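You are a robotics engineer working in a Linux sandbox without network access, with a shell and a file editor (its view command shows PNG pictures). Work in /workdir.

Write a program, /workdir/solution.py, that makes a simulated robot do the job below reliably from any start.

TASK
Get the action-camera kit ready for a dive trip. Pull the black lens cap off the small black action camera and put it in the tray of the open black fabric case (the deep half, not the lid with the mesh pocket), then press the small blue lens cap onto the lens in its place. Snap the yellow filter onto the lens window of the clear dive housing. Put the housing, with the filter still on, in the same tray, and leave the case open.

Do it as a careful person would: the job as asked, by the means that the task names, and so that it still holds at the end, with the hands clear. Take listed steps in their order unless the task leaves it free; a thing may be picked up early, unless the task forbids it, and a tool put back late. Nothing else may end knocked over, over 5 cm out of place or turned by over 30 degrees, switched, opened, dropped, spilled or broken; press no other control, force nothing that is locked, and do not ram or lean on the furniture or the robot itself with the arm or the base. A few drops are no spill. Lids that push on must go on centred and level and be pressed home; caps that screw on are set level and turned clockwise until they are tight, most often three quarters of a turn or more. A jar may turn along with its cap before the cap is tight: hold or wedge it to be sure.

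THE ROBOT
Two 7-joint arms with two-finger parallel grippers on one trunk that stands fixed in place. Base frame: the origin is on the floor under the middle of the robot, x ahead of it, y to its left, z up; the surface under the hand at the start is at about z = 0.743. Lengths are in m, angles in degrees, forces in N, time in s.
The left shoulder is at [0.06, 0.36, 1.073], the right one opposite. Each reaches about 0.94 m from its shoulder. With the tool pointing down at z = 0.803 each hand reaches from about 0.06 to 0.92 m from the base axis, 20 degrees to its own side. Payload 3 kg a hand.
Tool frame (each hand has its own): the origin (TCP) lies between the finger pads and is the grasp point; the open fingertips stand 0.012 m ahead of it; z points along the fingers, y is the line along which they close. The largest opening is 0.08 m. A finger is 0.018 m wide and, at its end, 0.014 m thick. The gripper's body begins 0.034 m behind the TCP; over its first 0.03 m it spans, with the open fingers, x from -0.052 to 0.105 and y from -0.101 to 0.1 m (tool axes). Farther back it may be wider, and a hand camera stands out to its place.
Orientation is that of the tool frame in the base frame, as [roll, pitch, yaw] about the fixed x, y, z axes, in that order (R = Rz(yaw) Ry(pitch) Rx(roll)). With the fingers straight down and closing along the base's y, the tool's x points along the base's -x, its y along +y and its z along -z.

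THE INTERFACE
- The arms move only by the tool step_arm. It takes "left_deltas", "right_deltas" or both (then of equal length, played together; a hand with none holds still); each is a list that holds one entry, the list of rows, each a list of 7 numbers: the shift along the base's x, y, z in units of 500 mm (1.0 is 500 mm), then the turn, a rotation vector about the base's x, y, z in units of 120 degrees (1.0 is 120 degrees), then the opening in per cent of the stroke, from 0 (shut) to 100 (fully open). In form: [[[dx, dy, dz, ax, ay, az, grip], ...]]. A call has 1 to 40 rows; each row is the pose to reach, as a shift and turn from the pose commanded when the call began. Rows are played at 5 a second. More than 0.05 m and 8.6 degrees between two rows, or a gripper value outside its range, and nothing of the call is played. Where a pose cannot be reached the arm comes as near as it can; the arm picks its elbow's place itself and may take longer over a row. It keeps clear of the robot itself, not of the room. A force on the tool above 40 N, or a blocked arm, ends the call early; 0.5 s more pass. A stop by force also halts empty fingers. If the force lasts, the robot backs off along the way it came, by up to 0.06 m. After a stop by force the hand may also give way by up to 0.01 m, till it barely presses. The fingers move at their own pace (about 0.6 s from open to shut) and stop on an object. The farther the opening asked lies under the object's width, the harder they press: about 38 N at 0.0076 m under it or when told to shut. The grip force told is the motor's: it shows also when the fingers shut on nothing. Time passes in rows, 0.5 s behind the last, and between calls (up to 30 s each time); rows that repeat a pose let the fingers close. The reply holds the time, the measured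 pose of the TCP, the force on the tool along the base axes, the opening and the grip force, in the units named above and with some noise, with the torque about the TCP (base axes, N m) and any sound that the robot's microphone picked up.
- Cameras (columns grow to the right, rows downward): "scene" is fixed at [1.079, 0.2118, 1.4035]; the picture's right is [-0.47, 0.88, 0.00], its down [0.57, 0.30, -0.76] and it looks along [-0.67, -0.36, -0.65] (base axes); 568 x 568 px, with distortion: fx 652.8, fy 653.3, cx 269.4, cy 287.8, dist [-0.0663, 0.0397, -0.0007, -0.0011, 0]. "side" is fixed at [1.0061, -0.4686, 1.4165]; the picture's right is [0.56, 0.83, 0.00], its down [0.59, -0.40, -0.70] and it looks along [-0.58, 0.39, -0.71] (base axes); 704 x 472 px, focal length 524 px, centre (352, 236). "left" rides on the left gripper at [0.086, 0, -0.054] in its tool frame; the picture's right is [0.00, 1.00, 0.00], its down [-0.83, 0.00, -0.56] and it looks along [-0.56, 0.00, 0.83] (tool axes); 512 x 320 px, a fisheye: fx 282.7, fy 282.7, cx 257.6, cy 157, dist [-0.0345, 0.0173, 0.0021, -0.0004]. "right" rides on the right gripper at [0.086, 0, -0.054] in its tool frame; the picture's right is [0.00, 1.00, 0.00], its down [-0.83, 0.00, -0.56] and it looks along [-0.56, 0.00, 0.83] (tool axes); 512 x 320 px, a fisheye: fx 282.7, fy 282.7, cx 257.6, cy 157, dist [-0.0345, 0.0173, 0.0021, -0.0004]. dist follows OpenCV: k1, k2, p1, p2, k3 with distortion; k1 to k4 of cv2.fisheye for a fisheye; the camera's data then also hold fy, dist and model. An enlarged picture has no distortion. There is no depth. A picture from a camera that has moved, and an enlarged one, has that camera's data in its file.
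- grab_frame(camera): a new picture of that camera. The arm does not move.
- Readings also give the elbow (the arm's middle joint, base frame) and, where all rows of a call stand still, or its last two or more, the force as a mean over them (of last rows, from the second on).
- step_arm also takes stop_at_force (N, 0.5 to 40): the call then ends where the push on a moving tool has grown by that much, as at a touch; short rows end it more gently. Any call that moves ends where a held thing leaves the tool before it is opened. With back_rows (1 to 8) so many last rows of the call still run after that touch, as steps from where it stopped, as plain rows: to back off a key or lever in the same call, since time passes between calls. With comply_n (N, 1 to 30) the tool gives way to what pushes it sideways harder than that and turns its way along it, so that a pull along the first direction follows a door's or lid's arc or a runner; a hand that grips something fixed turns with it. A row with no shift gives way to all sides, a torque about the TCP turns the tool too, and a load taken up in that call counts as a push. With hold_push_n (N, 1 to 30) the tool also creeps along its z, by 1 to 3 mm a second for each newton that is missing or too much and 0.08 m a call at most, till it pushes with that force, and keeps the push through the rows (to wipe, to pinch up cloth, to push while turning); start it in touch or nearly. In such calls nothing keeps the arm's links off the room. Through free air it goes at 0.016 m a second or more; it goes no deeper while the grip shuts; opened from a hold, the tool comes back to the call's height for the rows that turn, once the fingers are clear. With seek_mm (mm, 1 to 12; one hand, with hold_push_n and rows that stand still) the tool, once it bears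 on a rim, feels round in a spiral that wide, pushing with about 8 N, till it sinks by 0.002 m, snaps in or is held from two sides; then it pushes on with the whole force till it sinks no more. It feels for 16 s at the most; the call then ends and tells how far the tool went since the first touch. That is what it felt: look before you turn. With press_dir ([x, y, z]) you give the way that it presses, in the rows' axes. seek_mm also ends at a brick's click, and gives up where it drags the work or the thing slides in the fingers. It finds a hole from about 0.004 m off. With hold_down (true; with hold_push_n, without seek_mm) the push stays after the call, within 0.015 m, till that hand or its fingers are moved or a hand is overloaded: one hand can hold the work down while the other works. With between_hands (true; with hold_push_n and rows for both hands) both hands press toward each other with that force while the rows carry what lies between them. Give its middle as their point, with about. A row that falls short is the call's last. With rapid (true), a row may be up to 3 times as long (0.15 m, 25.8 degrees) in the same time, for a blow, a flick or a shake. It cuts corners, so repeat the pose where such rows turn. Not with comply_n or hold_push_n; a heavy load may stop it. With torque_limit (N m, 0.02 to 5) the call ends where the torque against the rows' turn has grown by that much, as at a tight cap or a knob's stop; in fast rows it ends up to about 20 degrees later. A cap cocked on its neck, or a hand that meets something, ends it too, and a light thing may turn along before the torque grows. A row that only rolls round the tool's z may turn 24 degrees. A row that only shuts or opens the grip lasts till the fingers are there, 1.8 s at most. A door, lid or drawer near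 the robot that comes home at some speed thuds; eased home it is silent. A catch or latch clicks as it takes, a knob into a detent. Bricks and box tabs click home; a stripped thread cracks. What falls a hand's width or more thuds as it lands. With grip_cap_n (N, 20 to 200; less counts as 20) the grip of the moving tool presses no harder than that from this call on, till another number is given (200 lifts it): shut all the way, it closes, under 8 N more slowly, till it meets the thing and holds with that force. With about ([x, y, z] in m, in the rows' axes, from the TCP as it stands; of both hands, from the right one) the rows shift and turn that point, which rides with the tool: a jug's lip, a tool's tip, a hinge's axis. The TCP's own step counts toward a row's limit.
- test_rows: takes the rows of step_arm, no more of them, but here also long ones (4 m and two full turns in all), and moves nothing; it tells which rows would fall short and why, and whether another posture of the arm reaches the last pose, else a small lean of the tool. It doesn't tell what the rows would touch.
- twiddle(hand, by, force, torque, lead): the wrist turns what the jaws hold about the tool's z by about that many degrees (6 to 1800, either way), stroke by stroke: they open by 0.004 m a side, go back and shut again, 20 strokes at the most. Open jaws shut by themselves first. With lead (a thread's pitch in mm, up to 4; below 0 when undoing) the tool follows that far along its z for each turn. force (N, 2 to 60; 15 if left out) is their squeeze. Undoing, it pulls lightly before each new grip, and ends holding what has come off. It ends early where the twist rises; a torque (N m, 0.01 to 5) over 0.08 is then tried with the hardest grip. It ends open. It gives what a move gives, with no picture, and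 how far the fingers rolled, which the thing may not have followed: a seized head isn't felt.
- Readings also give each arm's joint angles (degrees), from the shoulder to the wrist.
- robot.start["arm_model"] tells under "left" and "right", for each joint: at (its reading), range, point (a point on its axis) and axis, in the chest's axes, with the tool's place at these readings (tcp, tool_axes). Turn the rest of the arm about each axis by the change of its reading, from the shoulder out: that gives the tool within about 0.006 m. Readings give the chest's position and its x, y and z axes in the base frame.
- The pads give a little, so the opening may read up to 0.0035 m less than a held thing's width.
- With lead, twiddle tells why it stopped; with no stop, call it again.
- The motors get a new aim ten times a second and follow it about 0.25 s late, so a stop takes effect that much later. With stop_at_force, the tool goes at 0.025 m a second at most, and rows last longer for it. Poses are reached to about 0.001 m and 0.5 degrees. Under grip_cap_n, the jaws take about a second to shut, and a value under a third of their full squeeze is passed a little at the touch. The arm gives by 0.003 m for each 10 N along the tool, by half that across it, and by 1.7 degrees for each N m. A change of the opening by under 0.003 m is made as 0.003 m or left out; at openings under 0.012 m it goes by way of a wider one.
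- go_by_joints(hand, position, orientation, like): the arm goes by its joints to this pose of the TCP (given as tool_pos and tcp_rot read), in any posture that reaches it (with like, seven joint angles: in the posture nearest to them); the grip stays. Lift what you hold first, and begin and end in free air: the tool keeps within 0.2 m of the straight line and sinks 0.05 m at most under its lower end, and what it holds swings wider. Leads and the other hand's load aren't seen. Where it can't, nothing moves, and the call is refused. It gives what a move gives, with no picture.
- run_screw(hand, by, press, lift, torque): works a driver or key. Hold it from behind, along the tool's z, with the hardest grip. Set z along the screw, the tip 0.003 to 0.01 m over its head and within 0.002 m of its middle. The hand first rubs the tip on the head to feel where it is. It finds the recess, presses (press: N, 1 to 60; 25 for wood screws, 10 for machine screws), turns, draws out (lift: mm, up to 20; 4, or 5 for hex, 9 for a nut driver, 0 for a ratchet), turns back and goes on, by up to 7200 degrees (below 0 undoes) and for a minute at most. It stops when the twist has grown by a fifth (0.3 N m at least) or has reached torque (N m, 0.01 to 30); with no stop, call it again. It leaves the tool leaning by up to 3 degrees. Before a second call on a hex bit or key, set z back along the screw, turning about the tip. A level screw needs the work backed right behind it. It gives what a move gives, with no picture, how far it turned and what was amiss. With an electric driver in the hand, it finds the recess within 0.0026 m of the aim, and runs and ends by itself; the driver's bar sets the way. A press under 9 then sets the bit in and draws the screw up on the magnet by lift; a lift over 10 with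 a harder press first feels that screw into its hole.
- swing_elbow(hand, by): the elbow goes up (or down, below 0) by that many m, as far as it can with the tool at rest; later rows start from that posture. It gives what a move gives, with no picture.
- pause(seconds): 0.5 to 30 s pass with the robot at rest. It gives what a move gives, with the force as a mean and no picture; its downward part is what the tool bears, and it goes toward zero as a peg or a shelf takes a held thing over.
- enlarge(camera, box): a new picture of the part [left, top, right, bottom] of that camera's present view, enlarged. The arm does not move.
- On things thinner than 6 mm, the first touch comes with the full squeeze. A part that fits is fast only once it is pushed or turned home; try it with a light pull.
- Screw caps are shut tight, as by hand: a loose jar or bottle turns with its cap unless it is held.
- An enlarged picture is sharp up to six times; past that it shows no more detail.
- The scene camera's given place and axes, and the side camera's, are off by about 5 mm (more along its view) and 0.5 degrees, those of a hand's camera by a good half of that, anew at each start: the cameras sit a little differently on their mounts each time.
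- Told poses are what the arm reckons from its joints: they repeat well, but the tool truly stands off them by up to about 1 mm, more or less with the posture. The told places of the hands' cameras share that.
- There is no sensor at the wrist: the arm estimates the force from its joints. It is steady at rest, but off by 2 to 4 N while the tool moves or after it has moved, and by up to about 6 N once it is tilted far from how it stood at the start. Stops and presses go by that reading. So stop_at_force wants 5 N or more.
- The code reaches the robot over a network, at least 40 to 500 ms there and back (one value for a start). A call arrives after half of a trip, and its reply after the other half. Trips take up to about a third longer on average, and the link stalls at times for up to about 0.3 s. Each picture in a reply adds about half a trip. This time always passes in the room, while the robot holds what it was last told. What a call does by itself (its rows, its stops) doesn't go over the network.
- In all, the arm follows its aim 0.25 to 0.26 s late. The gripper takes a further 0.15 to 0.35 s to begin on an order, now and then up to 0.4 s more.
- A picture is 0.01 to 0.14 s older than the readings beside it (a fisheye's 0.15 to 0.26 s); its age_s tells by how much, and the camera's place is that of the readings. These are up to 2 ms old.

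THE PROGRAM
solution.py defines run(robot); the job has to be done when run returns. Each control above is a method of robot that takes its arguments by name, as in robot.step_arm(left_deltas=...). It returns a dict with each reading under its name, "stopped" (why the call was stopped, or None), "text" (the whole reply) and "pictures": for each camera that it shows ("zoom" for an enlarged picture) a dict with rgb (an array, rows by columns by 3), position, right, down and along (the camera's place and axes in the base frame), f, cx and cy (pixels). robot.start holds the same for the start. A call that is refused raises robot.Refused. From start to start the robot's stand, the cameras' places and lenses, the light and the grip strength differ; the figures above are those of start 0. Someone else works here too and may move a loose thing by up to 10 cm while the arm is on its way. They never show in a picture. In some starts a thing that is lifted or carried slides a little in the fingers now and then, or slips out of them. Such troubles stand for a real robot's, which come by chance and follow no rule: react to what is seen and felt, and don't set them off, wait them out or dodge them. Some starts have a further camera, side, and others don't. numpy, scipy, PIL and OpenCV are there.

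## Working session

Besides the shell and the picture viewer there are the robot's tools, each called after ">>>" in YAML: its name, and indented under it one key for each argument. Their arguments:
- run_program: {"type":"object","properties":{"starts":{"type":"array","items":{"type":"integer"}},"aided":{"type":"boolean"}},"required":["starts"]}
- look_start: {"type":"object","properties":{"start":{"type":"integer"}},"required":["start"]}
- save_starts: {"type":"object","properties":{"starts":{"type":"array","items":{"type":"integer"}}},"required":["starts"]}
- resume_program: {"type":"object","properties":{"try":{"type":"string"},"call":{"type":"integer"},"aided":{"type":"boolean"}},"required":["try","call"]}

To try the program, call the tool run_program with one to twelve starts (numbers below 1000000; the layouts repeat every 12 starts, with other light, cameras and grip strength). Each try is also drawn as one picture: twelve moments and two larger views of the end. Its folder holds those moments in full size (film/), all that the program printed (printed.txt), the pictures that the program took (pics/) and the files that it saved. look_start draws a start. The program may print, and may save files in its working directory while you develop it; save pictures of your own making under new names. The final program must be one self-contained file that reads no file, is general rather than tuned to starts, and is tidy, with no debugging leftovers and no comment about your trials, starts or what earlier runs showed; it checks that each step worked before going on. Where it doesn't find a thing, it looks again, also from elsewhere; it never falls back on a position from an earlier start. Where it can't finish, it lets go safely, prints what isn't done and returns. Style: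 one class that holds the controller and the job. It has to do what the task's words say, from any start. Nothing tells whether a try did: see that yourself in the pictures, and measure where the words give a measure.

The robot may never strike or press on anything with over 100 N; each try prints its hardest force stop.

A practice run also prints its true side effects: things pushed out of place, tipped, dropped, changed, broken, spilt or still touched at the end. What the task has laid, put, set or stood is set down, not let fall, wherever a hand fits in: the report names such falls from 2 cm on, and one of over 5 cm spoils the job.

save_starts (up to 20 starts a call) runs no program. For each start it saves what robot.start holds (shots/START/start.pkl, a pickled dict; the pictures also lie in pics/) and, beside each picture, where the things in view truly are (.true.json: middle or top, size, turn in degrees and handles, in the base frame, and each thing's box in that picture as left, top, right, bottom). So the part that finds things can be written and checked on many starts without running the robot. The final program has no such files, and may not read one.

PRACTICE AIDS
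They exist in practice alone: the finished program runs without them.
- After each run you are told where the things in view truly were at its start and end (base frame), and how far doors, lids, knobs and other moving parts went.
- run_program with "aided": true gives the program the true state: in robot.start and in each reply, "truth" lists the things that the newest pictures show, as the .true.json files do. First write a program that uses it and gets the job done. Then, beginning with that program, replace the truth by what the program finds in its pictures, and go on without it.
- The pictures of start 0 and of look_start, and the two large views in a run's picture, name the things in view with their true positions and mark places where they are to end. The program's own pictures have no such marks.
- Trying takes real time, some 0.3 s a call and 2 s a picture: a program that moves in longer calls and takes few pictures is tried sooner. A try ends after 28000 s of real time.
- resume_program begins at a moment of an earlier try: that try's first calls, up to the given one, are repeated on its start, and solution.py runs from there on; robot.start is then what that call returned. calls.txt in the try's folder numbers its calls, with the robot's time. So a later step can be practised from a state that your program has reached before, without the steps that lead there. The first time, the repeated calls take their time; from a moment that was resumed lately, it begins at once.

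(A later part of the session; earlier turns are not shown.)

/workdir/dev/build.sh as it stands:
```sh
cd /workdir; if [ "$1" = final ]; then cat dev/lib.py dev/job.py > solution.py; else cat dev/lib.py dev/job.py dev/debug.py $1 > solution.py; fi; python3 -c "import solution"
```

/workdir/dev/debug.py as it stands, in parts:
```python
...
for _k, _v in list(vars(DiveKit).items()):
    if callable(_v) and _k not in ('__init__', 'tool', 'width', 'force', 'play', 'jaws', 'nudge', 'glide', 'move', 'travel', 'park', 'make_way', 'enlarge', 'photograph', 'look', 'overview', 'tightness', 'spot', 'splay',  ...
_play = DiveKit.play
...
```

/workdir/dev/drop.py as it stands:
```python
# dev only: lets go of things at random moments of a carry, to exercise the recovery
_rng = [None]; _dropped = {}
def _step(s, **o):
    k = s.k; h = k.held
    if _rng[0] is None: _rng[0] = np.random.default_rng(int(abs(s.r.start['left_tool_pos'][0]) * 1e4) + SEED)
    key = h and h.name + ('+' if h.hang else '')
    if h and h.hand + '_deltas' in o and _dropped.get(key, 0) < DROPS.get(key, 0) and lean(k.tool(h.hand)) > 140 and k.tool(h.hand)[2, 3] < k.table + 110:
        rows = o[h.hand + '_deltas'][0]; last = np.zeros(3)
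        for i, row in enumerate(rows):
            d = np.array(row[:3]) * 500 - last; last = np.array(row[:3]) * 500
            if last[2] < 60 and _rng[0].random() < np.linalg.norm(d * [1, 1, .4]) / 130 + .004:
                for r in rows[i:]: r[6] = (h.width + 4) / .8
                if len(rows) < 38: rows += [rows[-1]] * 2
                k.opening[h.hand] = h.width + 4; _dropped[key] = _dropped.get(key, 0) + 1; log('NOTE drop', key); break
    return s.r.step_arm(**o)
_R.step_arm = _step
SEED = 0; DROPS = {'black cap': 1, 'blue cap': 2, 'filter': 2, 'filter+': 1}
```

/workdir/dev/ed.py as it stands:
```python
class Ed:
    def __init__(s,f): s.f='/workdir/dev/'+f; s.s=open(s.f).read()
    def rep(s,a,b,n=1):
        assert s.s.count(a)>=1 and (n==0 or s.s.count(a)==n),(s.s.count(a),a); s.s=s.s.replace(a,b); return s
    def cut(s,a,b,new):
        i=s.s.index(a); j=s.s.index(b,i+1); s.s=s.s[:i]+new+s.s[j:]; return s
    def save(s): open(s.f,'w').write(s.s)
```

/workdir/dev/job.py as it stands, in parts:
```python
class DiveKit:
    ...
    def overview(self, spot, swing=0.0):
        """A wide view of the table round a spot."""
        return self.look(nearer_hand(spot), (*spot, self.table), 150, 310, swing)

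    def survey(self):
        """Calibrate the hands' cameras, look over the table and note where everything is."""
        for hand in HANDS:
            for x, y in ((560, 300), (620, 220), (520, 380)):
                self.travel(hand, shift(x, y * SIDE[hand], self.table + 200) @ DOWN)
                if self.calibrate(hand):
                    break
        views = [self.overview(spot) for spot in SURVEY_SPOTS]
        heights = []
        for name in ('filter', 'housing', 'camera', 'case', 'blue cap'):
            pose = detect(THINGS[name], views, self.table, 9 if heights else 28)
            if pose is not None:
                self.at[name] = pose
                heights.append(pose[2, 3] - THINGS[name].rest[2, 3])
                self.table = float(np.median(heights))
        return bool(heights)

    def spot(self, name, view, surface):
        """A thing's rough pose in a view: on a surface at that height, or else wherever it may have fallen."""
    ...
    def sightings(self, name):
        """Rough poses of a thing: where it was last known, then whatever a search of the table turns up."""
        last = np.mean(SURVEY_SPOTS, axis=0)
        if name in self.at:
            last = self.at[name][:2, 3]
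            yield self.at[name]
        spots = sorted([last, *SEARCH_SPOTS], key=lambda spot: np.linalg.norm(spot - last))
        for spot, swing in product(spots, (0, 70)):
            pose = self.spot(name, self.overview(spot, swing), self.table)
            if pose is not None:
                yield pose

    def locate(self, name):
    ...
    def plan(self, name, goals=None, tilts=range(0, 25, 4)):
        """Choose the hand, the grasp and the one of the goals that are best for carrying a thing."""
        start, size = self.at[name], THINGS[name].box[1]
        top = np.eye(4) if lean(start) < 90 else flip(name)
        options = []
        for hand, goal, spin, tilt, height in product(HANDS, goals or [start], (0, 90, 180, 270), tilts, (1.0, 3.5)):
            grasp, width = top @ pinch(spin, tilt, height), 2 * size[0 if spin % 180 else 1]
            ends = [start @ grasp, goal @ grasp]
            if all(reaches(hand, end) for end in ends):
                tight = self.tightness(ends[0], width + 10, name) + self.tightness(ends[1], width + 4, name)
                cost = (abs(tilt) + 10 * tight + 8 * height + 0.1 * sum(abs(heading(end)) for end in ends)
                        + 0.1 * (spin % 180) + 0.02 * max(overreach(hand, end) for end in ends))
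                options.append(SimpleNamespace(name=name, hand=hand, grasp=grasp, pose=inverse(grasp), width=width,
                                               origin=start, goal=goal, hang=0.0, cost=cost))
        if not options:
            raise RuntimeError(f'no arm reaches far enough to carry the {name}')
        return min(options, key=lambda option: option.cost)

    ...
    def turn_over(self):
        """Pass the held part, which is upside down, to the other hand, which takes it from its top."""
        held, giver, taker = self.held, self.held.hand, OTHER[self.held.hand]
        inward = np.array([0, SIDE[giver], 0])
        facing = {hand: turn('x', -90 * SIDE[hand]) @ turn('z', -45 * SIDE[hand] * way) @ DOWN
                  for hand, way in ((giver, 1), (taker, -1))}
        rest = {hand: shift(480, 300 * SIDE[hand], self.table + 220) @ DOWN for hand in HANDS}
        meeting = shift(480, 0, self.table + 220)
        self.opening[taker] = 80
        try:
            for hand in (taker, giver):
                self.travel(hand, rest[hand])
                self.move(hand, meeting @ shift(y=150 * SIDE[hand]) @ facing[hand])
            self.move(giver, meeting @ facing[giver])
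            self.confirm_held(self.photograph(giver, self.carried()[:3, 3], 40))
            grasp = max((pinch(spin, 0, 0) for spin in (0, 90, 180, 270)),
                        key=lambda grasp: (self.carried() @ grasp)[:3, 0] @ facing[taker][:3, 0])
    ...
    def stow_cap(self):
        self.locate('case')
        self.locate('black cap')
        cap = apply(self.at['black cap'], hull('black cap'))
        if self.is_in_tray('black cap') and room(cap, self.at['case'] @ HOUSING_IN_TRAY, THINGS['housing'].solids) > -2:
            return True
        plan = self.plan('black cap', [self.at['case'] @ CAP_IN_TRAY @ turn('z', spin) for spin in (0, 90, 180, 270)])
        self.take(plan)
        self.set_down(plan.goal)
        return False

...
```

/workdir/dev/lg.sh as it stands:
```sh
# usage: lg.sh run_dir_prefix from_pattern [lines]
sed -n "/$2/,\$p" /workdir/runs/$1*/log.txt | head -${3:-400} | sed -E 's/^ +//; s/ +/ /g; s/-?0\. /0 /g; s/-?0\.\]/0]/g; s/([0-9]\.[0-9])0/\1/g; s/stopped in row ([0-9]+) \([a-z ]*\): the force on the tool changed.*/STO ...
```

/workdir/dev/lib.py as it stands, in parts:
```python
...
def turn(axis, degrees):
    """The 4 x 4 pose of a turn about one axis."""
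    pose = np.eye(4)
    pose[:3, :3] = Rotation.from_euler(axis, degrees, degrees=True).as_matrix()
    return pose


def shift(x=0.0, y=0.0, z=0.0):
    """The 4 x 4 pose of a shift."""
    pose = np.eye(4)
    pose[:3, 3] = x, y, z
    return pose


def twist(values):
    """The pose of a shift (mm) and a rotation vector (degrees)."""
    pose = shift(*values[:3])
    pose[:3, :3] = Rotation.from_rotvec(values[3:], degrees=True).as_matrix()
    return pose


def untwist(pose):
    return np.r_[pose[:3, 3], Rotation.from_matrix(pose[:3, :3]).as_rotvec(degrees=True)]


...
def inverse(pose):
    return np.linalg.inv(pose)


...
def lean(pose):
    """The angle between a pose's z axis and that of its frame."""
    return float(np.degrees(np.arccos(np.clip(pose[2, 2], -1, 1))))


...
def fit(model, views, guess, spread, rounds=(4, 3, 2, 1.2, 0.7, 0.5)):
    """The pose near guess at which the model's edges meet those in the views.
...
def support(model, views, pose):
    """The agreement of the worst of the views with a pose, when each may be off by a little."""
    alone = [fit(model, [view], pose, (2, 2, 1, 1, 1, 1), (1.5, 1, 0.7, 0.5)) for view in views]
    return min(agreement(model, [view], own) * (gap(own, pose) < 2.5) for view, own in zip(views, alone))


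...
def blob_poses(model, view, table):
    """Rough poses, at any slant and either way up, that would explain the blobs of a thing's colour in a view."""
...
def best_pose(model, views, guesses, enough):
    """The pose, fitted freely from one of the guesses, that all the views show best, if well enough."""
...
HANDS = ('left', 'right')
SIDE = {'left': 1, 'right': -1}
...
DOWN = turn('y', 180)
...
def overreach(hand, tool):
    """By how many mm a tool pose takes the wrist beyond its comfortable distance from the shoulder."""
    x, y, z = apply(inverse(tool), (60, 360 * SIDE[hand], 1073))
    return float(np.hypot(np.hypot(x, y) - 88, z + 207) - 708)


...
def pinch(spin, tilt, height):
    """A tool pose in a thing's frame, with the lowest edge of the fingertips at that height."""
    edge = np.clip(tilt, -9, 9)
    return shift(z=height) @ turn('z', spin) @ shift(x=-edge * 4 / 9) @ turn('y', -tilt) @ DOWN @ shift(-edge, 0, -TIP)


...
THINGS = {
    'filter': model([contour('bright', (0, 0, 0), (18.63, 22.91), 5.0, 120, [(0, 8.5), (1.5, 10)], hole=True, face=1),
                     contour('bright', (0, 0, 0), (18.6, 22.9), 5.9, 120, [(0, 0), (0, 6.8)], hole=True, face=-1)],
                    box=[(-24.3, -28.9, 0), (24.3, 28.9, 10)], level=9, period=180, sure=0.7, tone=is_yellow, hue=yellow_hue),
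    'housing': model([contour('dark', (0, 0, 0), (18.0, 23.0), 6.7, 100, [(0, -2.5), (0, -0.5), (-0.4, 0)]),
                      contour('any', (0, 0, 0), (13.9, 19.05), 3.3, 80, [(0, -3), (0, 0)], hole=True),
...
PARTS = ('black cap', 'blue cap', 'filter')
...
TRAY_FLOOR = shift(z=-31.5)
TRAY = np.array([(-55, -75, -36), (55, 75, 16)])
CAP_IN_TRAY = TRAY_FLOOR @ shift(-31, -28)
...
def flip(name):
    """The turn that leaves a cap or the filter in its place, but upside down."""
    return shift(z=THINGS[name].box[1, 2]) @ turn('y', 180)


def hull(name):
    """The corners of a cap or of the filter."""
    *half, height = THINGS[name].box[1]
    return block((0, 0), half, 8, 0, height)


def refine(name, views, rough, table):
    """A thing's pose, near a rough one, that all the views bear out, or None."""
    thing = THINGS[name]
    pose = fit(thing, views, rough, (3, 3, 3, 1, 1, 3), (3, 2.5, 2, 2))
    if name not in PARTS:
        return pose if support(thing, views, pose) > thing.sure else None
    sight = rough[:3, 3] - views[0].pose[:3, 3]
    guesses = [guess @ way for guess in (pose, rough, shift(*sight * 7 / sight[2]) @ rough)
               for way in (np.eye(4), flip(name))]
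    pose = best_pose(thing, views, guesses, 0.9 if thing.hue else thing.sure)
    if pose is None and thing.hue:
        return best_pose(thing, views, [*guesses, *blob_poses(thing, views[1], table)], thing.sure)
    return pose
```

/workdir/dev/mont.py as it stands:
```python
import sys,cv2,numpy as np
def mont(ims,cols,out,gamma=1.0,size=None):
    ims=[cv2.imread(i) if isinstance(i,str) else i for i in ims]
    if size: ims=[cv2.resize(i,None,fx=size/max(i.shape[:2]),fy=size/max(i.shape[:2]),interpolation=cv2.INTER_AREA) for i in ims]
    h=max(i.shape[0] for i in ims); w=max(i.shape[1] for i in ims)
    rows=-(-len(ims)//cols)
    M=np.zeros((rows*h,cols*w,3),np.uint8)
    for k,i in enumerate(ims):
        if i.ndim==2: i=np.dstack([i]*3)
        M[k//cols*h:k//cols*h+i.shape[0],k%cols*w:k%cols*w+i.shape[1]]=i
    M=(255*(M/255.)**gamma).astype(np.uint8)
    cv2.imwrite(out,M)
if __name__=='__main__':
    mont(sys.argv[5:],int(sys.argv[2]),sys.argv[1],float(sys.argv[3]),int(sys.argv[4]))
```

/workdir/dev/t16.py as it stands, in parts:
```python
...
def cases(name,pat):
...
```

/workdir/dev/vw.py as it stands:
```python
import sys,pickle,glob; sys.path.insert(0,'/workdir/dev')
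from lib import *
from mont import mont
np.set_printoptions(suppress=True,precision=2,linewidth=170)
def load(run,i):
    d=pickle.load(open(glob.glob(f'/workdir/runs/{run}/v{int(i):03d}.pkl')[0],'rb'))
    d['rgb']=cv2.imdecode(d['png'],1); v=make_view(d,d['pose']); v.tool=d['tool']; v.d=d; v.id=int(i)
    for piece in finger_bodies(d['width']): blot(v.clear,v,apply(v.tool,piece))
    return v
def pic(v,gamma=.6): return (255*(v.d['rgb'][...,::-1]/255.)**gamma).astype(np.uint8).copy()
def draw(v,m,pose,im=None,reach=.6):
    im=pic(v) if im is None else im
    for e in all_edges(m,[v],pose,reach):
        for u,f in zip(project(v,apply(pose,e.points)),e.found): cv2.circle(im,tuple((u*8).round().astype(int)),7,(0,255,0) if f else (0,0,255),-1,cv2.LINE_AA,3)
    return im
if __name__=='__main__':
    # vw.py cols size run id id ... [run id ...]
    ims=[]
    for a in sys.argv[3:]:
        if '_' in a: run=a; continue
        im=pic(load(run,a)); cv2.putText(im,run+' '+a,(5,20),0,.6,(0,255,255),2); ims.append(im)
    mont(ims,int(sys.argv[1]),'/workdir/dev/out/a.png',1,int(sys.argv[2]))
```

View /workdir/dev/out/a.png

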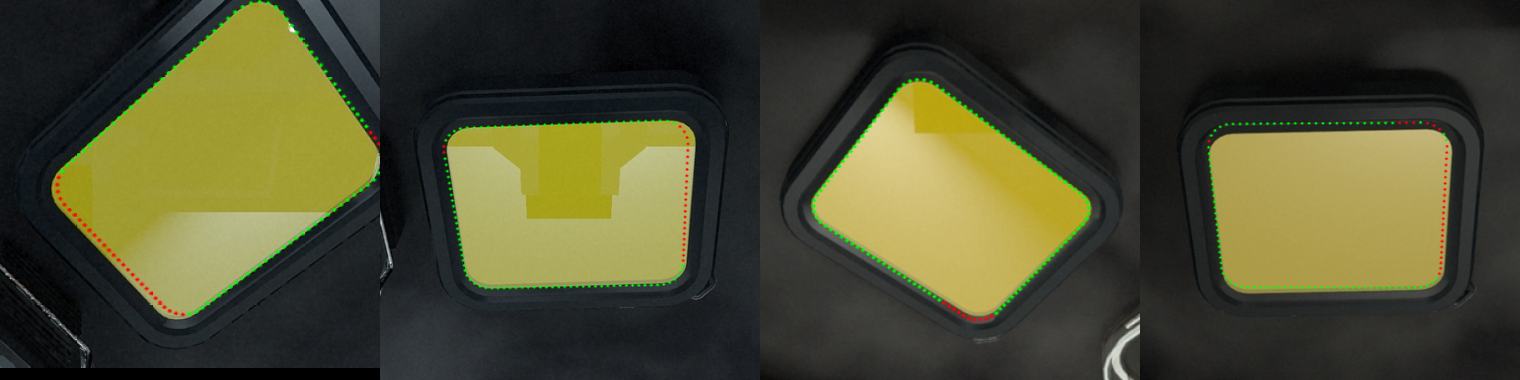

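```bash
cd /workdir/dev && cat > out/q.py <<'E'
import sys; sys.path.insert(0,'/workdir/dev')
from t16 import *
def f(c):
    run,a,b,rough,old=c; views=[load(run,a),load(run,b)]; tb=views[0].d['table']; T=THINGS[name]
    p=refine(name,views,rough,tb)
    if p is None or lean(p)>8: return None
    al=[fit(T,[v],p,(3,3,5,8,8,3),(2.5,1.5,1,.7,.5)) for v in views]
    q=p@twist(np.mean([untwist(inverse(p)@x) for x in al],axis=0))
    return [p[2,3]-tb,lean(p),q[2,3]-tb,lean(q),al[1][2,3]-tb,lean(al[1]),gap(*al)]
for name in ('filter','blue cap'):
    with Pool(2) as pool: r=np.array([x for x in pool.map(f,cases(name,'02[0-6]*')) if x])
    for sel in (r[:,0]<5,(r[:,0]>20)&(r[:,0]<36)):
        print(name,sel.sum(),'mean',r[sel].mean(0),'sd',r[sel].std(0),'max',np.abs(r[sel]).max(0))
E
OMP_NUM_THREADS=1 python3 out/q.py
```

```text
filter 22 mean [-0.02  0.87  0.24  0.17  0.24  0.18  0.59] sd [1.05 0.88 0.63 0.06 0.67 0.06 0.33] max [2.55 3.96 1.55 0.32 1.35 0.28 1.53]
filter 24 mean [33.71  0.43 33.91  0.16 33.89  0.16  0.31] sd [0.91 0.25 0.83 0.07 0.8  0.06 0.18] max [35.27  1.21 35.77  0.39 35.55  0.31  0.93]
blue cap 19 mean [0.5  0.57 0.48 0.26 0.42 0.29 0.3 ] sd [0.49 0.32 0.55 0.16 0.52 0.21 0.16] max [1.46 1.37 1.38 0.7  1.21 0.99 0.68]
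blue cap 18 mean [28.65  3.21 28.44  3.57 28.45  3.48  0.34] sd [0.77 0.71 0.84 0.26 0.82 0.4  0.16] max [30.23  4.87 29.92  4.16 29.98  4.38  0.63]
```

```bash
cd /workdir/dev && python3 - <<'E'
from ed import Ed
e=Ed('lib.py'); e.s=e.s[:e.s.index('def refine(')]+'''def refine(name, views, rough, table):
    """A thing's pose, near a rough one, that all the views bear out, or None."""
    thing = THINGS[name]
    pose = fit(thing, views, rough, (3, 3, 3, 1, 1, 3), (3, 2.5, 2, 2))
    if name in PARTS:
        sight = rough[:3, 3] - views[0].pose[:3, 3]
        guesses = [guess @ way for guess in (pose, rough, shift(*sight * 7 / sight[2]) @ rough)
                   for way in (np.eye(4), flip(name))]
        best = best_pose(thing, views, guesses, thing.sure + 0.15)
        if best is None and thing.hue:
            best = best_pose(thing, views, [*guesses, *blob_poses(thing, views[-1], table)], thing.sure)
        pose = pose if best is None else best
    if support(thing, views, pose) < thing.sure:
        return None
    if thing.hue:
        alone = [fit(thing, [view], pose, (3, 3, 5, 8, 8, 3), (2.5, 1.5, 1, 0.7, 0.5)) for view in views]
        pose = pose @ twist(np.mean([untwist(inverse(pose) @ own) for own in alone], axis=0))
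    return pose
'''
e.save()
Ed('job.py').cut('''        pose = fit(thing, views, rough, (3, 3, 3, 1, 1, 3)''','''        self.at[name] = pose
        return views''','''        pose = refine(name, views, rough, self.table)
        if pose is None:
            return None
''').save()
E
export OMP_NUM_THREADS=1; python3 t16.py 'black cap' '02[0-6]*' | cut -c1-900; python3 vw.py 4 330 026_start14 44 45 46 24 34 39 026_start15 32 33
```

```text
42 20/5:13 t-2.1(-1.7) L0 s0.70; 20/5:19 None; 20/7:19 T0.4(0.4) L0 s0.73; 21/8:13 t-0.9(-0.9) L0 s0.73; 21/8:19 None; 21/8:21 T0.9(0.8) L0 s0.76; 25/10:17 T-1.0(-1.0) L0 s0.73; 25/11:27 T1.7(1.6) L0 s0.71; 26/12:11 t6.9(-0.0) L179 s0.92; 26/12:17 T6.8(-5.0) L179 s0.84; 26/12:23 T6.0(-5.9) L179 s0.88; 26/12:28 T9.0(1.7) L179 s0.86; 26/13:17 T-0.4(-0.4) L0 s0.65; 26/14:23 None; 26/14:33 None; 26/14:38 None; 26/14:40 None; 26/14:45 t-0.8(-0.8) L0 s0.66; 26/14:50 t-4.7(-4.8) L0 s0.66; 26/14:54 t-2.3(-2.3) L0 s0.67; 26/14:60 t-1.0(-1.0) L0 s0.65; 26/14:65 t0.3(0.3) L0 s0.63; 26/14:69 None; 26/14:78 t-0.7(-0.7) L0 s0.61; 26/15:15 t7.9(1.3) L179 s0.83; 26/15:21 T5.4(-6.5) L179 s0.85; 26/15:27 T5.8(-7.3) L179 s0.85; 26/15:32 None; 26/15:34 T9.4(2.5) L179 s0.80
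```

View /workdir/dev/out/a.png

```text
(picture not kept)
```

```bash
cd /workdir/dev && grep -n "def refine\|def feels\|refine(" lib.py job.py && python3 - <<'E'
from ed import Ed
Ed('job.py').rep('''            pose = self.spot(name, self.overview(spot, swing), self.table)
            if pose is not None:
                yield pose
''','''            pose = self.spot(name, self.overview(spot, swing), self.table)
            if pose is not None and min(overreach(hand, shift(*pose[:3, 3]) @ DOWN) for hand in HANDS) < 50:
                yield pose
''').rep('''        rest = {hand: shift(480, 300 * SIDE[hand], self.table + 220) @ DOWN for hand in HANDS}
        meeting = shift(480, 0, self.table + 220)
''','''        meeting = shift(600, 0, self.table + 190)
        rest = {hand: meeting @ shift(y=300 * SIDE[hand]) @ DOWN for hand in HANDS}
''').rep('''        plan = self.plan('black cap', [self.at['case'] @ CAP_IN_TRAY @ turn('z', spin) for spin in (0, 90, 180, 270)])
''','''        place = self.at['case'] @ CAP_IN_TRAY @ upright('black cap', self.at['black cap'])
        plan = self.plan('black cap', [place @ turn('z', spin) for spin in (0, 90, 180, 270)])
''').rep('''        top = np.eye(4) if lean(start) < 90 else flip(name)
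''','').rep("grasp, width = top @ pinch(spin, tilt, height)","grasp, width = upright(name, start) @ pinch(spin, tilt, height)").save()
Ed('lib.py').rep('''def hull(name):''','''def upright(name, pose):
    """That turn if a part lies upside down at this pose, else no turn."""
    return flip(name) if lean(pose) > 90 else np.eye(4)


def hull(name):''').rep("TRAY = np.array([(-55, -75, -36), (55, 75, 16)])","TRAY = np.array([(-58, -78, -42), (58, 78, 16)])").save()
Ed('debug.py').rep("'spot', 'splay',","'spot', 'splay', 'feels',").save()
E
cd .. && sh dev/build.sh dev/drop.py && echo ok
```

```text
lib.py:589:def refine(name, views, rough, table):
job.py:38:    def feels(self, hand):
job.py:236:        pose = refine(name, views, rough, self.table)
ok
```

>>> run_program:
  starts: [13,14,16,17]
  aided: true

```text
start 13: the program ran to its end; ended at 774 s after 437 calls; force stops 0; side effects: none; picture: runs/028_start13/film.png
truly, at the start (base frame, m): action camera middle [0.62, -0.195, 0.759], turned -95.0 degrees; clear dive housing middle [0.596, 0.005, 0.765], turned -92.0 degrees; black storage case tray top [0.751, -0.116, 0.747], turned -82.0 degrees; yellow dive filter middle [0.6, 0.145, 0.747], turned -92.0 degrees; housing latch middle [0.605, 0.047, 0.755], turned to -0.0 degrees (shut 0.0, open 80.0); housing thumb screw middle [0.566, 0.02, 0.758], turned to 0.0 degrees (shut 0.0, open 180.0); housing back door middle [0.604, 0.005, 0.744], turned to -0.0 degrees (shut 0.0, open 150.0); clear cloth sleeve middle [0.794, 0.051, 0.743]; grey lens cloth middle [0.793, 0.046, 0.743], its own corners [[0.746, 0.117, 0.743], [0.735, -0.016, 0.746], [0.84, -0.026, 0.744], [0.852, 0.108, 0.743]], 100% lying open; blue storage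 case lid middle [0.83, 0.32, 0.801], turned to -0.0 degrees (shut 0.0, open 180.0); housing buckle middle [0.555, -0.004, 0.758], turned to 0.0 degrees (shut 0.0, open -50.0); black lens cap middle [0.612, -0.179, 0.773], turned -95.0 degrees; camera power button middle [0.627, -0.217, 0.77], slid to -0.0 (shut 0.0, open 0.001); camera record button middle [0.594, -0.21, 0.754], slid to -0.0 (shut 0.0, open 0.001); black storage case zip middle [0.681, -0.073, 0.769], slid to 0.0 (shut 0.104, open 0.0); camera battery door middle [0.616, -0.229, 0.756], turned to 0.2 degrees (shut 0.0, open 90.0)
truly, at the end (base frame, m): action camera middle [0.624, -0.199, 0.759], turned -94.0 degrees; clear dive housing middle [0.751, -0.092, 0.77], turned -82.0 degrees; black storage case tray top [0.752, -0.118, 0.747], turned -82.0 degrees; parcel scale tare button middle [0.719, 0.535, 0.761], slid to -0.0 (shut 0.0, open 0.002); thumb screw middle [0.707, -0.365, 0.749], turned -62.0 degrees; camera battery middle [0.765, -0.491, 0.747], turned -117.0 degrees; magenta dive filter middle [0.76, -0.612, 0.747], turned -84.0 degrees; camera battery middle [0.797, -0.427, 0.747], turned -78.0 degrees; camera battery door middle [0.621, -0.234, 0.756], turned to 0.2 degrees (shut 0.0, open 90.0); parcel scale middle [0.807, 0.587, 0.751], turned -92.0 degrees; camera power button middle [0.632, -0.221, 0.77], slid to -0.0 (shut 0.0, open 0.001); camera record button middle [0.599, -0.214, 0.754], slid to -0.0 (shut 0.0, open 0.001); mount thumb screw middle [0.658, -0.225, 0.759], turned to 0.0 degrees (shut 0.0, open 180.0); blue storage case zip middle [0.76, 0.276, 0.768], slid to 0.104 (shut 0.104, open 0.0); blue storage case lid middle [0.83, 0.32, 0.801], turned to -0.0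 degrees (shut 0.0, open 180.0); blue lens cap middle [0.617, -0.183, 0.773], turned 86.0 degrees
truly, parts that move: housing latch turns from 0 (shut) to 80 (open) degrees: -0 at the start, -0 to -0 on the way, -0 at the end; housing thumb screw turns from 0 (shut) to 180 (open) degrees: 0 at the start, 0 to 0 on the way, 0 at the end; housing back door turns from 0 (shut) to 150 (open) degrees: -0 at the start, -0 to 0.1 on the way, -0 at the end; blue storage case lid turns from 0 (shut) to 180 (open) degrees: -0 at the start, -0 to -0 on the way, -0 at the end; housing buckle turns from 0 (shut) to -50 (open) degrees: 0 at the start, 0 to 0 on the way, 0 at the end; camera power button slides from 0 (shut) to 1 (open) mm: -0 at the start, -0 to -0 on the way, -0 at the end; camera record button slides from 0 (shut) to 1 (open) mm: -0 at the start, -0 to -0 on the way, -0 at the end; black storage case zip slides from 104 (shut) to 0 (open) mm: 0 at the start, 0 to 0 on the way, 0 at the end

start 14: the program ran to its end; ended at 816 s after 472 calls; force stops 1, the hardest at 40 N; side effects: none; picture: runs/028_start14/film.png
truly, at the start (base frame, m): action camera middle [0.661, -0.129, 0.764], turned -88.0 degrees; clear dive housing middle [0.612, 0.067, 0.769], turned -85.0 degrees; black storage case tray top [0.781, -0.034, 0.752], turned -75.0 degrees; yellow dive filter middle [0.598, 0.207, 0.752], turned -85.0 degrees; camera power button middle [0.671, -0.149, 0.774], slid to -0.0 (shut 0.0, open 0.001); blue storage case zip middle [0.741, 0.356, 0.773], slid to 0.104 (shut 0.104, open 0.0); black lens cap middle [0.651, -0.113, 0.778], turned -88.0 degrees; camera record button middle [0.637, -0.146, 0.759], slid to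 -0.0 (shut 0.0, open 0.001); camera battery door middle [0.661, -0.163, 0.76], turned to 0.2 degrees (shut 0.0, open 90.0); housing latch middle [0.616, 0.11, 0.76], turned to -0.0 degrees (shut 0.0, open 80.0); mount thumb screw middle [0.696, -0.15, 0.763], turned to 0.0 degrees (shut 0.0, open 180.0); tilting camera mount middle [0.693, -0.127, 0.763], turned -88.0 degrees; housing thumb screw middle [0.581, 0.078, 0.763], turned to 0.0 degrees (shut 0.0, open 180.0); housing record button middle [0.65, 0.087, 0.763], slid to -0.0 (shut 0.0, open 0.003); mount buckle middle [0.708, -0.128, 0.764], turned to 0.0 degrees (shut 0.0, open 50.0); fitted adhesive base middle [0.714, -0.127, 0.765], turned -91.0 degrees
truly, at the end (base frame, m): action camera middle [0.665, -0.131, 0.764], turned -87.0 degrees; clear dive housing middle [0.779, -0.007, 0.775], turned -75.0 degrees; black storage case tray top [0.781, -0.033, 0.752], turned -75.0 degrees; parcel scale tare button middle [0.668, 0.609, 0.766], slid to -0.0 (shut 0.0, open 0.002); blue storage case zip middle [0.741, 0.356, 0.773], slid to 0.104 (shut 0.104, open 0.0); blue storage case lid middle [0.805, 0.409, 0.806], turned to -0.0 degrees (shut 0.0, open 180.0); parcel scale middle [0.749, 0.671, 0.756], turned -85.0 degrees; blue storage case middle [0.804, 0.409, 0.765], turned -89.0 degrees; thumb screw middle [0.768, -0.286, 0.753], turned -55.0 degrees; magenta dive filter middle [0.852, -0.524, 0.752], turned -77.0 degrees; camera battery middle [0.842, -0.404, 0.752], turned -110.0 degrees; camera battery door middle [0.666, -0.165, 0.76], turned to 0.2 degrees (shut 0.0, open 90.0); camera power button middle [0.676, -0.151, 0.774], slid to -0.0 (shut 0.0, open 0.001); camera record button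 middle [0.642, -0.149, 0.759], slid to -0.0 (shut 0.0, open 0.001); camera battery middle [0.865, -0.336, 0.752], turned -71.0 degrees; mount thumb screw middle [0.701, -0.152, 0.763], turned to 0.0 degrees (shut 0.0, open 180.0)
truly, parts that move: camera power button slides from 0 (shut) to 1 (open) mm: -0 at the start, -0 to -0 on the way, -0 at the end; blue storage case zip slides from 104 (shut) to 0 (open) mm: 104 at the start, 104 to 104 on the way, 104 at the end; camera record button slides from 0 (shut) to 1 (open) mm: -0 at the start, -0 to -0 on the way, -0 at the end; camera battery door turns from 0 (shut) to 90 (open) degrees: 0.2 at the start, 0.2 to 0.2 on the way, 0.2 at the end; housing latch turns from 0 (shut) to 80 (open) degrees: -0 at the start, -0 to -0 on the way, 0 at the end; mount thumb screw turns from 0 (shut) to 180 (open) degrees: 0 at the start, 0 to 0 on the way, 0 at the end; housing thumb screw turns from 0 (shut) to 180 (open) degrees: 0 at the start, 0 to 0 on the way, 0 at the end; housing record button slides from 0 (shut) to 3 (open) mm: -0 at the start, -0 to -0 on the way, -0 at the end

start 16: the program ran to its end; ended at 399 s after 190 calls; force stops 0; side effects: none; picture: runs/028_start16/film.png
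truly, at the start (base frame, m): action camera middle [0.644, -0.106, 0.761], turned -88.0 degrees; clear dive housing middle [0.594, 0.09, 0.766], turned -85.0 degrees; black storage case tray top [0.763, -0.01, 0.749], turned -74.0 degrees; camera power button middle [0.654, -0.126, 0.771], slid to -0.0 (shut 0.0, open 0.001); black lens cap middle [0.634, -0.09, 0.775], turned -88.0 degrees; camera battery door middle [0.645, -0.14, 0.757], turned to 0.2 degrees (shut 0.0, open 90.0); mount thumb screw middle [0.68, -0.127, 0.76], turned to 0.0 degrees (shut 0.0, open 180.0); camera record button middle [0.62, -0.124, 0.756], slid to -0.0 (shut 0.0, open 0.001); tilting camera mount middle [0.676, -0.104, 0.76], turned -88.0 degrees; mount buckle middle [0.691, -0.105, 0.761], turned to 0.0 degrees (shut 0.0, open 50.0); fitted adhesive base middle [0.698, -0.103, 0.762], turned -91.0 degrees; yellow dive filter middle [0.579, 0.229, 0.749], turned -85.0 degrees; thumb screw middle [0.752, -0.263, 0.75], turned -55.0 degrees; blue storage case zip middle [0.721, 0.379, 0.77], slid to 0.104 (shut 0.104, open 0.0); housing latch middle [0.598, 0.132, 0.757], turned to -0.0 degrees (shut 0.0, open 80.0); housing record button middle [0.632, 0.11, 0.76], slid to -0.0 (shut 0.0, open 0.003)
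truly, at the end (base frame, m): action camera middle [0.644, -0.106, 0.761], turned -87.0 degrees; clear dive housing middle [0.594, 0.09, 0.766], turned -85.0 degrees; black storage case tray top [0.765, -0.009, 0.749], turned -77.0 degrees; parcel scale tare button middle [0.646, 0.632, 0.763], slid to -0.0 (shut 0.0, open 0.002); blue storage case zip middle [0.721, 0.379, 0.77], slid to 0.104 (shut 0.104, open 0.0); blue storage case lid middle [0.785, 0.433, 0.803], turned to -0.0 degrees (shut 0.0, open 180.0); blue storage case middle [0.784, 0.433, 0.762], turned -89.0 degrees; parcel scale middle [0.727, 0.694, 0.753], turned -85.0 degrees; yellow dive filter middle [0.579, 0.229, 0.749], turned -85.0 degrees; magenta dive filter middle [0.837, -0.5, 0.749], turned -77.0 degrees; camera battery middle [0.826, -0.379, 0.749], turned -110.0 degrees; thumb screw middle [0.752, -0.263, 0.75], turned -55.0 degrees; camera battery middle [0.849, -0.312, 0.749], turned -71.0 degrees; housing latch middle [0.598, 0.132, 0.757], turned to -0.0 degrees (shut 0.0, open 80.0); camera battery door middle [0.646, -0.14, 0.757], turned to 0.2 degrees (shut 0.0, open 90.0); camera power button middle [0.655, -0.126, 0.771], slid to -0.0 (shut 0.0, open 0.001)
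truly, parts that move: camera power button slides from 0 (shut) to 1 (open) mm: -0 at the start, -0 to -0 on the way, -0 at the end; camera battery door turns from 0 (shut) to 90 (open) degrees: 0.2 at the start, 0.2 to 0.2 on the way, 0.2 at the end; mount thumb screw turns from 0 (shut) to 180 (open) degrees: 0 at the start, 0 to 0 on the way, 0 at the end; camera record button slides from 0 (shut) to 1 (open) mm: -0 at the start, -0 to -0 on the way, -0 at the end; mount buckle turns from 0 (shut) to 50 (open) degrees: 0 at the start, 0 to 0.1 on the way, 0.1 at the end; blue storage case zip slides from 104 (shut) to 0 (open) mm: 104 at the start, 104 to 104 on the way, 104 at the end; housing latch turns from 0 (shut) to 80 (open) degrees: -0 at the start, -0 to -0 on the way, -0 at the end; housing record button slides from 0 (shut) to 3 (open) mm: -0 at the start, -0 to -0 on the way, -0 at the end
Not done: put the black cap in the tray; press the blue cap onto the lens; snap the filter onto the housing; put the housing in the tray (something is in the right hand's way).

start 17: the program ran to its end; ended at 747 s after 369 calls; force stops 1, the hardest at 47 N; side effects: filter yellow tipped; picture: runs/028_start17/film.png
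truly, at the start (base frame, m): action camera middle [0.676, -0.094, 0.764], turned -88.0 degrees; clear dive housing middle [0.628, 0.102, 0.77], turned -85.0 degrees; black storage case tray top [0.796, 0.001, 0.752], turned -75.0 degrees; yellow dive filter middle [0.615, 0.242, 0.752], turned -85.0 degrees; camera power button middle [0.686, -0.114, 0.775], slid to -0.0 (shut 0.0, open 0.001); black lens cap middle [0.666, -0.078, 0.778], turned -88.0 degrees; camera battery door middle [0.676, -0.128, 0.761], turned to 0.2 degrees (shut 0.0, open 90.0); housing thumb screw middle [0.597, 0.114, 0.763], turned to 0.0 degrees (shut 0.0, open 180.0); housing latch middle [0.632, 0.145, 0.76], turned to -0.0 degrees (shut 0.0, open 80.0); housing buckle middle [0.588, 0.088, 0.763], turned to 0.0 degrees (shut 0.0, open -50.0); mount thumb screw middle [0.711, -0.116, 0.764], turned to 0.0 degrees (shut 0.0, open 180.0); tilting camera mount middle [0.708, -0.093, 0.763], turned -88.0 degrees; mount buckle middle [0.723, -0.094, 0.765], turned to 0.0 degrees (shut 0.0, open 50.0); housing record button middle [0.666, 0.122, 0.763], slid to -0.0 (shut 0.0, open 0.003); fitted adhesive base middle [0.73, -0.092, 0.765], turned -91.0 degrees; housing back door middle [0.636, 0.103, 0.749], turned to -0.0 degrees (shut 0.0, open 150.0)
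truly, at the end (base frame, m): action camera middle [0.679, -0.095, 0.764], turned -88.0 degrees; clear dive housing middle [0.624, 0.177, 0.77], turned -87.0 degrees; black storage case tray top [0.797, 0.001, 0.752], turned -75.0 degrees; parcel scale tare button middle [0.686, 0.644, 0.766], slid to -0.0 (shut 0.0, open 0.002); blue storage case lid middle [0.823, 0.443, 0.806], turned to -0.0 degrees (shut 0.0, open 180.0); blue storage case middle [0.822, 0.443, 0.765], turned -89.0 degrees; housing latch middle [0.63, 0.219, 0.76], turned to -0.0 degrees (shut 0.0, open 80.0); parcel scale middle [0.768, 0.705, 0.756], turned -85.0 degrees; housing thumb screw middle [0.593, 0.189, 0.763], turned to 0.0 degrees (shut 0.0, open 180.0); housing record button middle [0.663, 0.196, 0.763], slid to -0.0 (shut 0.0, open 0.003); magenta dive filter middle [0.865, -0.49, 0.752], turned -77.0 degrees; housing buckle middle [0.584, 0.164, 0.763], turned to 0.0 degrees (shut 0.0, open -50.0); housing back door middle [0.632, 0.178, 0.749], turned to -0.0 degrees (shut 0.0, open 150.0); camera battery middle [0.855, -0.369, 0.753], turned -110.0 degrees; thumb screw middle [0.782, -0.252, 0.754], turned -55.0 degrees; yellow dive filter middle [0.673, 0.153, 0.772], turned -100.0 degrees
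truly, parts that move: camera power button slides from 0 (shut) to 1 (open) mm: -0 at the start, -0 to -0 on the way, -0 at the end; camera battery door turns from 0 (shut) to 90 (open) degrees: 0.2 at the start, 0.2 to 0.2 on the way, 0.2 at the end; housing thumb screw turns from 0 (shut) to 180 (open) degrees: 0 at the start, 0 to 0 on the way, 0 at the end; housing latch turns from 0 (shut) to 80 (open) degrees: -0 at the start, -0 to -0 on the way, -0 at the end; housing buckle turns from 0 (shut) to -50 (open) degrees: 0 at the start, 0 to 0 on the way, 0 at the end; mount thumb screw turns from 0 (shut) to 180 (open) degrees: 0 at the start, 0 to 0 on the way, 0 at the end; mount buckle turns from 0 (shut) to 50 (open) degrees: 0 at the start, 0 to 0.1 on the way, 0.1 at the end; housing record button slides from 0 (shut) to 3 (open) mm: -0 at the start, -0 to -0 on the way, -0 at the end
Not done: snap the filter onto the housing; put the housing in the tray (the filter is not to be seen).
```

```bash
cd /workdir && python3 dev/sm.py 028 1100 | sed 's/ something is in / @/g; s/ stops so far: 1, the hard//g'
```

```text
start13 #423 t773 pull_cap;pop@-2N;drop black cap;!#55slip;stow_cap*2;put_on blue;drop blue cap;!#105slip;no-bluecap*3;lay_flat blue;turn_over;put_on blue;drop blue cap;!#170slip;no-bluecap*15;put_on blue;s0.9/3.0/1;snap@14N;s0.4/0.6/1;put_on filter;drop filter;!#277slip;no-filter;s2.3/3.2/13;lay_flat filter;put_on filter;drop filter;!#316slip;put_on filter;s0.4/1.5/0;snap@20N;s0.2/0.4/0;stow_housing;s0.3/0.8/1;drop filter+;!#379slip;stow_housing;no-filter*4;s0.3/0.7/0;stow_housing;s0.1/0.3/0
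start14 #459 t816 pull_cap;pop@-5N;stow_cap;drop black cap;!#78slip;stow_cap;no-blackcap*6;FORCE#103;stow_cap*2;put_on blue;drop blue cap;!#160slip;no-bluecap*3;lay_flat blue;turn_over;drop blue cap;!#188slip;no-bluecap*6;lay_flat blue;!#207 @right hand's way;lay_flat blue;turn_over;put_on blue;s0.3/2.5/0;snap@15N;s0.5/1.1/1;put_on filter;drop filter;!#316slip;no-filter*3;put_on filter;drop filter;!#342slip;no-filter*3;put_on filter;s0.1/1.4/0;snap@20N;s0.3/0.8/0;stow_housing;s0.3/0.1/0;drop filter+;!#417slip;stow_housing;no-filter;s0.8/-0.5/1;!#426 no arm reaches far enough to carry filter;stow_housing;no-filter;s0.1/0.2/0;stow_housing;s0.2/0.5/1
start16 #188 t399 pull_cap;pop@1N;stow_cap;drop black cap;!#72slip;stow_cap;no-blackcap*4;!#100 @right hand's way;stow_cap;!#113 @right hand's way;stow_cap;!#126 @right hand's way;stow_cap;!#145 @left hand's way;stow_cap;!#159 @right hand's way;stow_cap;!#172 @right hand's way;stow_cap;!#185 @right hand's way
start17 #359 t746 pull_cap;pop@-2N;drop black cap;!#50slip;stow_cap*2;put_on blue;drop blue cap;!#107slip;no-bluecap*3;put_on blue;drop blue cap;!#132slip;no-bluecap;lay_flat blue;put_on blue;s0.1/1.6/1;snap@9N;s0.2/0.0/1;put_on filter;drop filter;!#219slip;put_on filter;drop filter;!#236slip;no-filter*2;lay_flat filter;!#256 something lies where filter is to go;FORCE#261;!#261 left hand was stopped on its way;no-filter*44;!#357the filter is not to be seen
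```

```bash
cd /workdir && sh dev/lg.sh 028_start16 "#92 " 26 170 | grep -v "^#[0-9]* t.*g 0\.[0-9] $" | cut -c1-200; echo; sh dev/lg.sh 028_start17 "#243 " 62 175 | grep -v "^<\|^> settle"
```

```text
#92 view 23 right
fit black cap [22 23] (692.23 -42.56 743.53 | h91.99 t0.14,0.07) d [-0.61 -1.53 2.61 0.03 -0.11 0.4 ] agree [0.66 0.49]
best black cap [22 23] None 
support 0.52
> measure black cap (690.62 -41.47 744.31 | h1.96 t0.0,0.01) -50
#94 view 24 right
detect black cap [24] (688.64 -40.29 747.41 | h1.93 t0.01,-0.0) [0.87] 0.3s
#96 view 25 right
fit black cap [24 25] (690.23 -40.88 744.98 | h2.19 t0.08,0.05) d [ 1.56 -0.64 -2.44 0.05 -0.07 0.26] agree [0.77 0.97]
best black cap [24 25] (690.45 -41.09 744.47 | h2.37 t0.2,0.08) lean 0 sup 0.94
support 0.94
< measure [ns(id=24),ns(id=25)]
< locate [ns(id=24),ns(id=25)]
> is_in_tray black cap
< is_in_tray False
> plan black cap [(741.17 -45.41 748.31 | h15.27 t0.06,0.99),(741.17 -45.41 748.31 | h105.26 t0.99,-0.06),(741.17 -45.41 748.31 | h-164.73 t-0.06,-0.99),(741.17 -45.41 74
< plan ns(name=black cap,hand=right,grasp=(-0.0 -0.0 13.0 | h90.0 t-0.0,0.0),goal=(741.17 -45.41 748.31 | h-74.74 t-0.99,0.06),cost=107.2400584106206)
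> take ns(name=black cap,hand=right,grasp=(-0.0 -0.0 13.0 | h90.0 t-0.0,0.0),goal=(741.17 -45.41 748.31 | h-74.74 t-0.99,0.06),cost=107.2400584106206)
#99 view 26 right
confirm black cap 26 True (690.75 -41.85 744.19 | h1.87 t0.2,0.07) d [ 0.3 -0.8 -0.3 0 0 -0.5] agree 0.87
> settle right (690.71 -41.86 757.19 | h91.87 t-0.07,-0.2)
#100 t224 r [ 0.6 -1.4 -44.9 -0.1 0 -0.5] G -> (690.5 -40.6 791.6 | h92.3 t-0.3,-0.4) F [-0.9 0.6 1.5] w42.5/43 g 0.4 STOP5

#243 t483 l [ 4.4 48.4 -0.3 0.2 0.2 39.8] -> (659.4 140.7 846.5 | h-0.2 t0.1,-0.1) F [-2.3 0.4 -1.4] w61.6/62 g 0.1 
#244 view 67 left
fit filter [66 67] (658.97 143.08 759.41 | h-111.73 t31.36,-8.58) d [-0.62 -0.3 2.52 0.25 0.15 0.19] agree [0.46 0.53]
best filter [66 67] None 
best filter [66 67] (655.05 150.68 765.09 | h-22.51 t0.05,-37.51) lean 38 sup 0.79
support 0.79
fit filter [66] (654.76 150.24 765.53 | h-22.58 t0.04,-37.8) d [-0.1 -0.68 0.04 -0.29 0.05 -0.05] agree [0.79]
fit filter [67] (655.03 150.71 765.14 | h-22.39 t-0.02,-37.63) d [-0.03 -0.01 0.05 -0.12 0.01 0.1 ] agree [1.0]
> seating filter [ns(id=66),ns(id=67)]
fit housing [66 67] (656.42 151.52 772.06 | h-23.09 t-0.01,-0.08) d [ 1.01 1.55 0.32 -0.08 0.01 -0.6 ] agree [0.04 0.08]
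fit housing [66 67] (656.43 152.18 771.25 | h157.61 t-0.01,-0.1) d [-0.77 -2.16 -0.49 -0.1 0.01 0.1 ] agree [0.05 0.08]
> lay_flat filter
> plan filter
> take ns(name=filter,hand=left,grasp=(-0.0 -0.0 13.0 | h90.0 t-0.0,0.0),goal=(654.89 150.48 765.34 | h-22.49 t0.01,-37.72),cost=27.893316910909128)
#245 t491 l [ -1.5 17.1 0.3 -22. 33.2 65.1] -> (658.5 158.2 847.5 | h67.44 t37.6,0.08) F [-1.8 2.5 -1.9] w58.4/59 g 0.0 
#246 t492 l [ -0.6 -0.4 -26.9 -0.1 0 0.1] -> (657.2 157.8 819.8 | h67.28 t37.6,0.16) F [-0.3 1.7 -3.0] w58.4/59 g 0.1 
#247 view 68 left
confirm filter 68 True (654.27 151.27 765.47 | h-22.48 t-0.01,-37.69) d [-0.9 0.3 0.4 0 0 0 ] agree 1.0
#248 t495 l [ 0.1 0.8 -44. -0.1 -0.1 0.2] G -> (658.3 158.3 776.0 | h67.78 t37.6,0.16) F [-1.3 1.1 -0.7] w58.4/59 g 0.0 
#249 t497 l [-0.8 0.3 -0.2 0 0 0 ] -> (657.1 159.1 775.9 | h67.78 t37.6,0.16) F [-1.0 0.8 -1.7] w58.4/59 g 0.1 
#250 view 69 left
confirm filter 69 True (654.21 151.05 765.32 | h-22.49 t-0.02,-37.7) d [ 0 -0.1 -0.3 0 0 0 ] agree 1.0
#251 t499 l [0 0 0 0 0 0] -> (657.1 159.1 775.9 | h67.78 t37.6,0.16) F [-0.8 0.9 -1.8] w48.8/0 g 41.3 
> free_spot
> set_down (663.84 11.2 746.75 | h-22.49 t0.0,0.0)
#252 t501 l [ 0 0 30.4 0 0 0 ] -> (657.2 159.3 805.7 | h67.78 t37.6,0.16) F [-0.7 1.3 -3.0] w48.8/0 g 40.6 
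#253 t504 l [ 6.7 -147.8 0.6 34.8 -14.4 0 ] -> (663.9 10.8 806.6 | h67.9 t-0.2,-0.2) F [-1.1 0.6 -0.9] w48.8/0 g 41.4 
#254 view 70 left
fit filter [70] (663.32 10.29 792.93 | h-22.09 t0.16,0.25) d [-0.01 -0.73 -0.05 0.1 -0.14 0.32] agree [1.0]
#255 t505 l [ 0.4 1.4 -0.2 -0.1 0.3 -0.4] G -> (664.0 12.1 807.0 | h67.4 t0.3,-0.0) F [-0.9 -0.1 -1.1] w48.8/0 g 41.3 
#256 t507 l [ 0.3 0.1 -43.6 0.3 0 0.1] G -> (664.4 12.2 800.9 | h67.5 t0.1,0.1) F [-2.0 1.3 0.1] w48.8/0 g 40.8 STOP4
!! RuntimeError something lies where the filter is to go
!! RuntimeError something lies where the filter is to go
!! RuntimeError something lies where the filter is to go
> set_down (654.89 150.48 765.34 | h-22.49 t0.01,-37.72)
#257 t508 l [ 0 0 5.5 0 0 0 ] -> (664.4 12.3 806.6 | h67.5 t0.1,0.1) F [-2.0 0.7 -1.2] w48.8/0 g 40.8 
#258 t511 l [ -6. 146.6 -0.2 -34.8 14.4 0 ] -> (661.0 157.0 815.4 | h67.33 t37.6,-0.55) F [1.6 -3.5 16.8] w48.8/0 g 40.6 
#259 t512 l [-2.6 1.9 -9. 0.1 0.6 0.1] -> (659.3 156.2 811.3 | h67.2 t37.5,-0.4) F [3.3 -8.9 24.6] w49.2/0 g 40.3 
#260 t513 l [-0.9 2.7 -4.9 0 0.5 0.3] -> (658.9 159.3 807.5 | h67.46 t37.5,0.32) F [1.6 -7.9 27.3] w49.2/0 g 41.1 
#261 t515 l [-0.5 -0.4 -4.6 -0.3 -0.2 0 ] -> (658.0 160.6 801.7 | h67.59 t37.4,0.79) F [-0.3 1.9 2.4] w49.2/0 g 40.4 stopped in row 2 (left hand): the force on the tool passed
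!! RuntimeError the left hand was stopped on its way
#262 t516 l [ 0 0 -100 0 0 0] G -> (658.0 160.7 801.8 | h67.59 t37.4,0.79) F [-0.6 1.7 -0.3] w49.2/0 g 40.6 STOP3
> release
#263 t517 l [0 0 0 0 0 0] -> (657.2 160.2 801.9 | h67.59 t37.3,0.8) F [-0.6 1.3 -1.3] w52.0/53 g 0.0 
#264 t519 l [ 0 0 30 0 0 0] -> (657.1 160.3 831.2 | h67.59 t37.3,0.8) F [-2.4 1.6 -1.8] w52.0/53 g 0.0 
> mate filter
> locate filter
> measure filter (654.38 152.33 791.6 | h-21.79 t-0.74,-37.4) 0
#265 t521 l [ 0 0 15.6 0 0 0 ] -> (657.5 160.1 846.9 | h67.53 t37.3,0.88) F [-1.2 1.5 -0.9] w52.0/53 g 0.1 
#266 t526 l [ -2.2 -8.6 35.4 9.3 -42.2 -103.5] -> (655.4 151.5 882.9 | h-39.9 t0.0,-0.2) F [-2.2 0.1 -1.0] w52.0/53 g 0.2 
#267 view 71 left
detect filter [71] None 0.1s
best filter [71] None 
> measure filter (654.38 152.33 791.6 | h-21.79 t-0.74,-37.4) 100
#268 t530 l [ -2. 0 -0.6 0 -0.2 -100.1] -> (653.5 151.2 881.9 | h-140.1 t0.1,-0.1) F [-1.1 0.4 -1.7] w52.0/53 g 0.0 
#269 view 72 left
```

```bash
cd /workdir && python3 dev/vw.py 4 340 028_start16 25 26 028_start17 67 70 71 1 2 4
```

```text
(no output)
```

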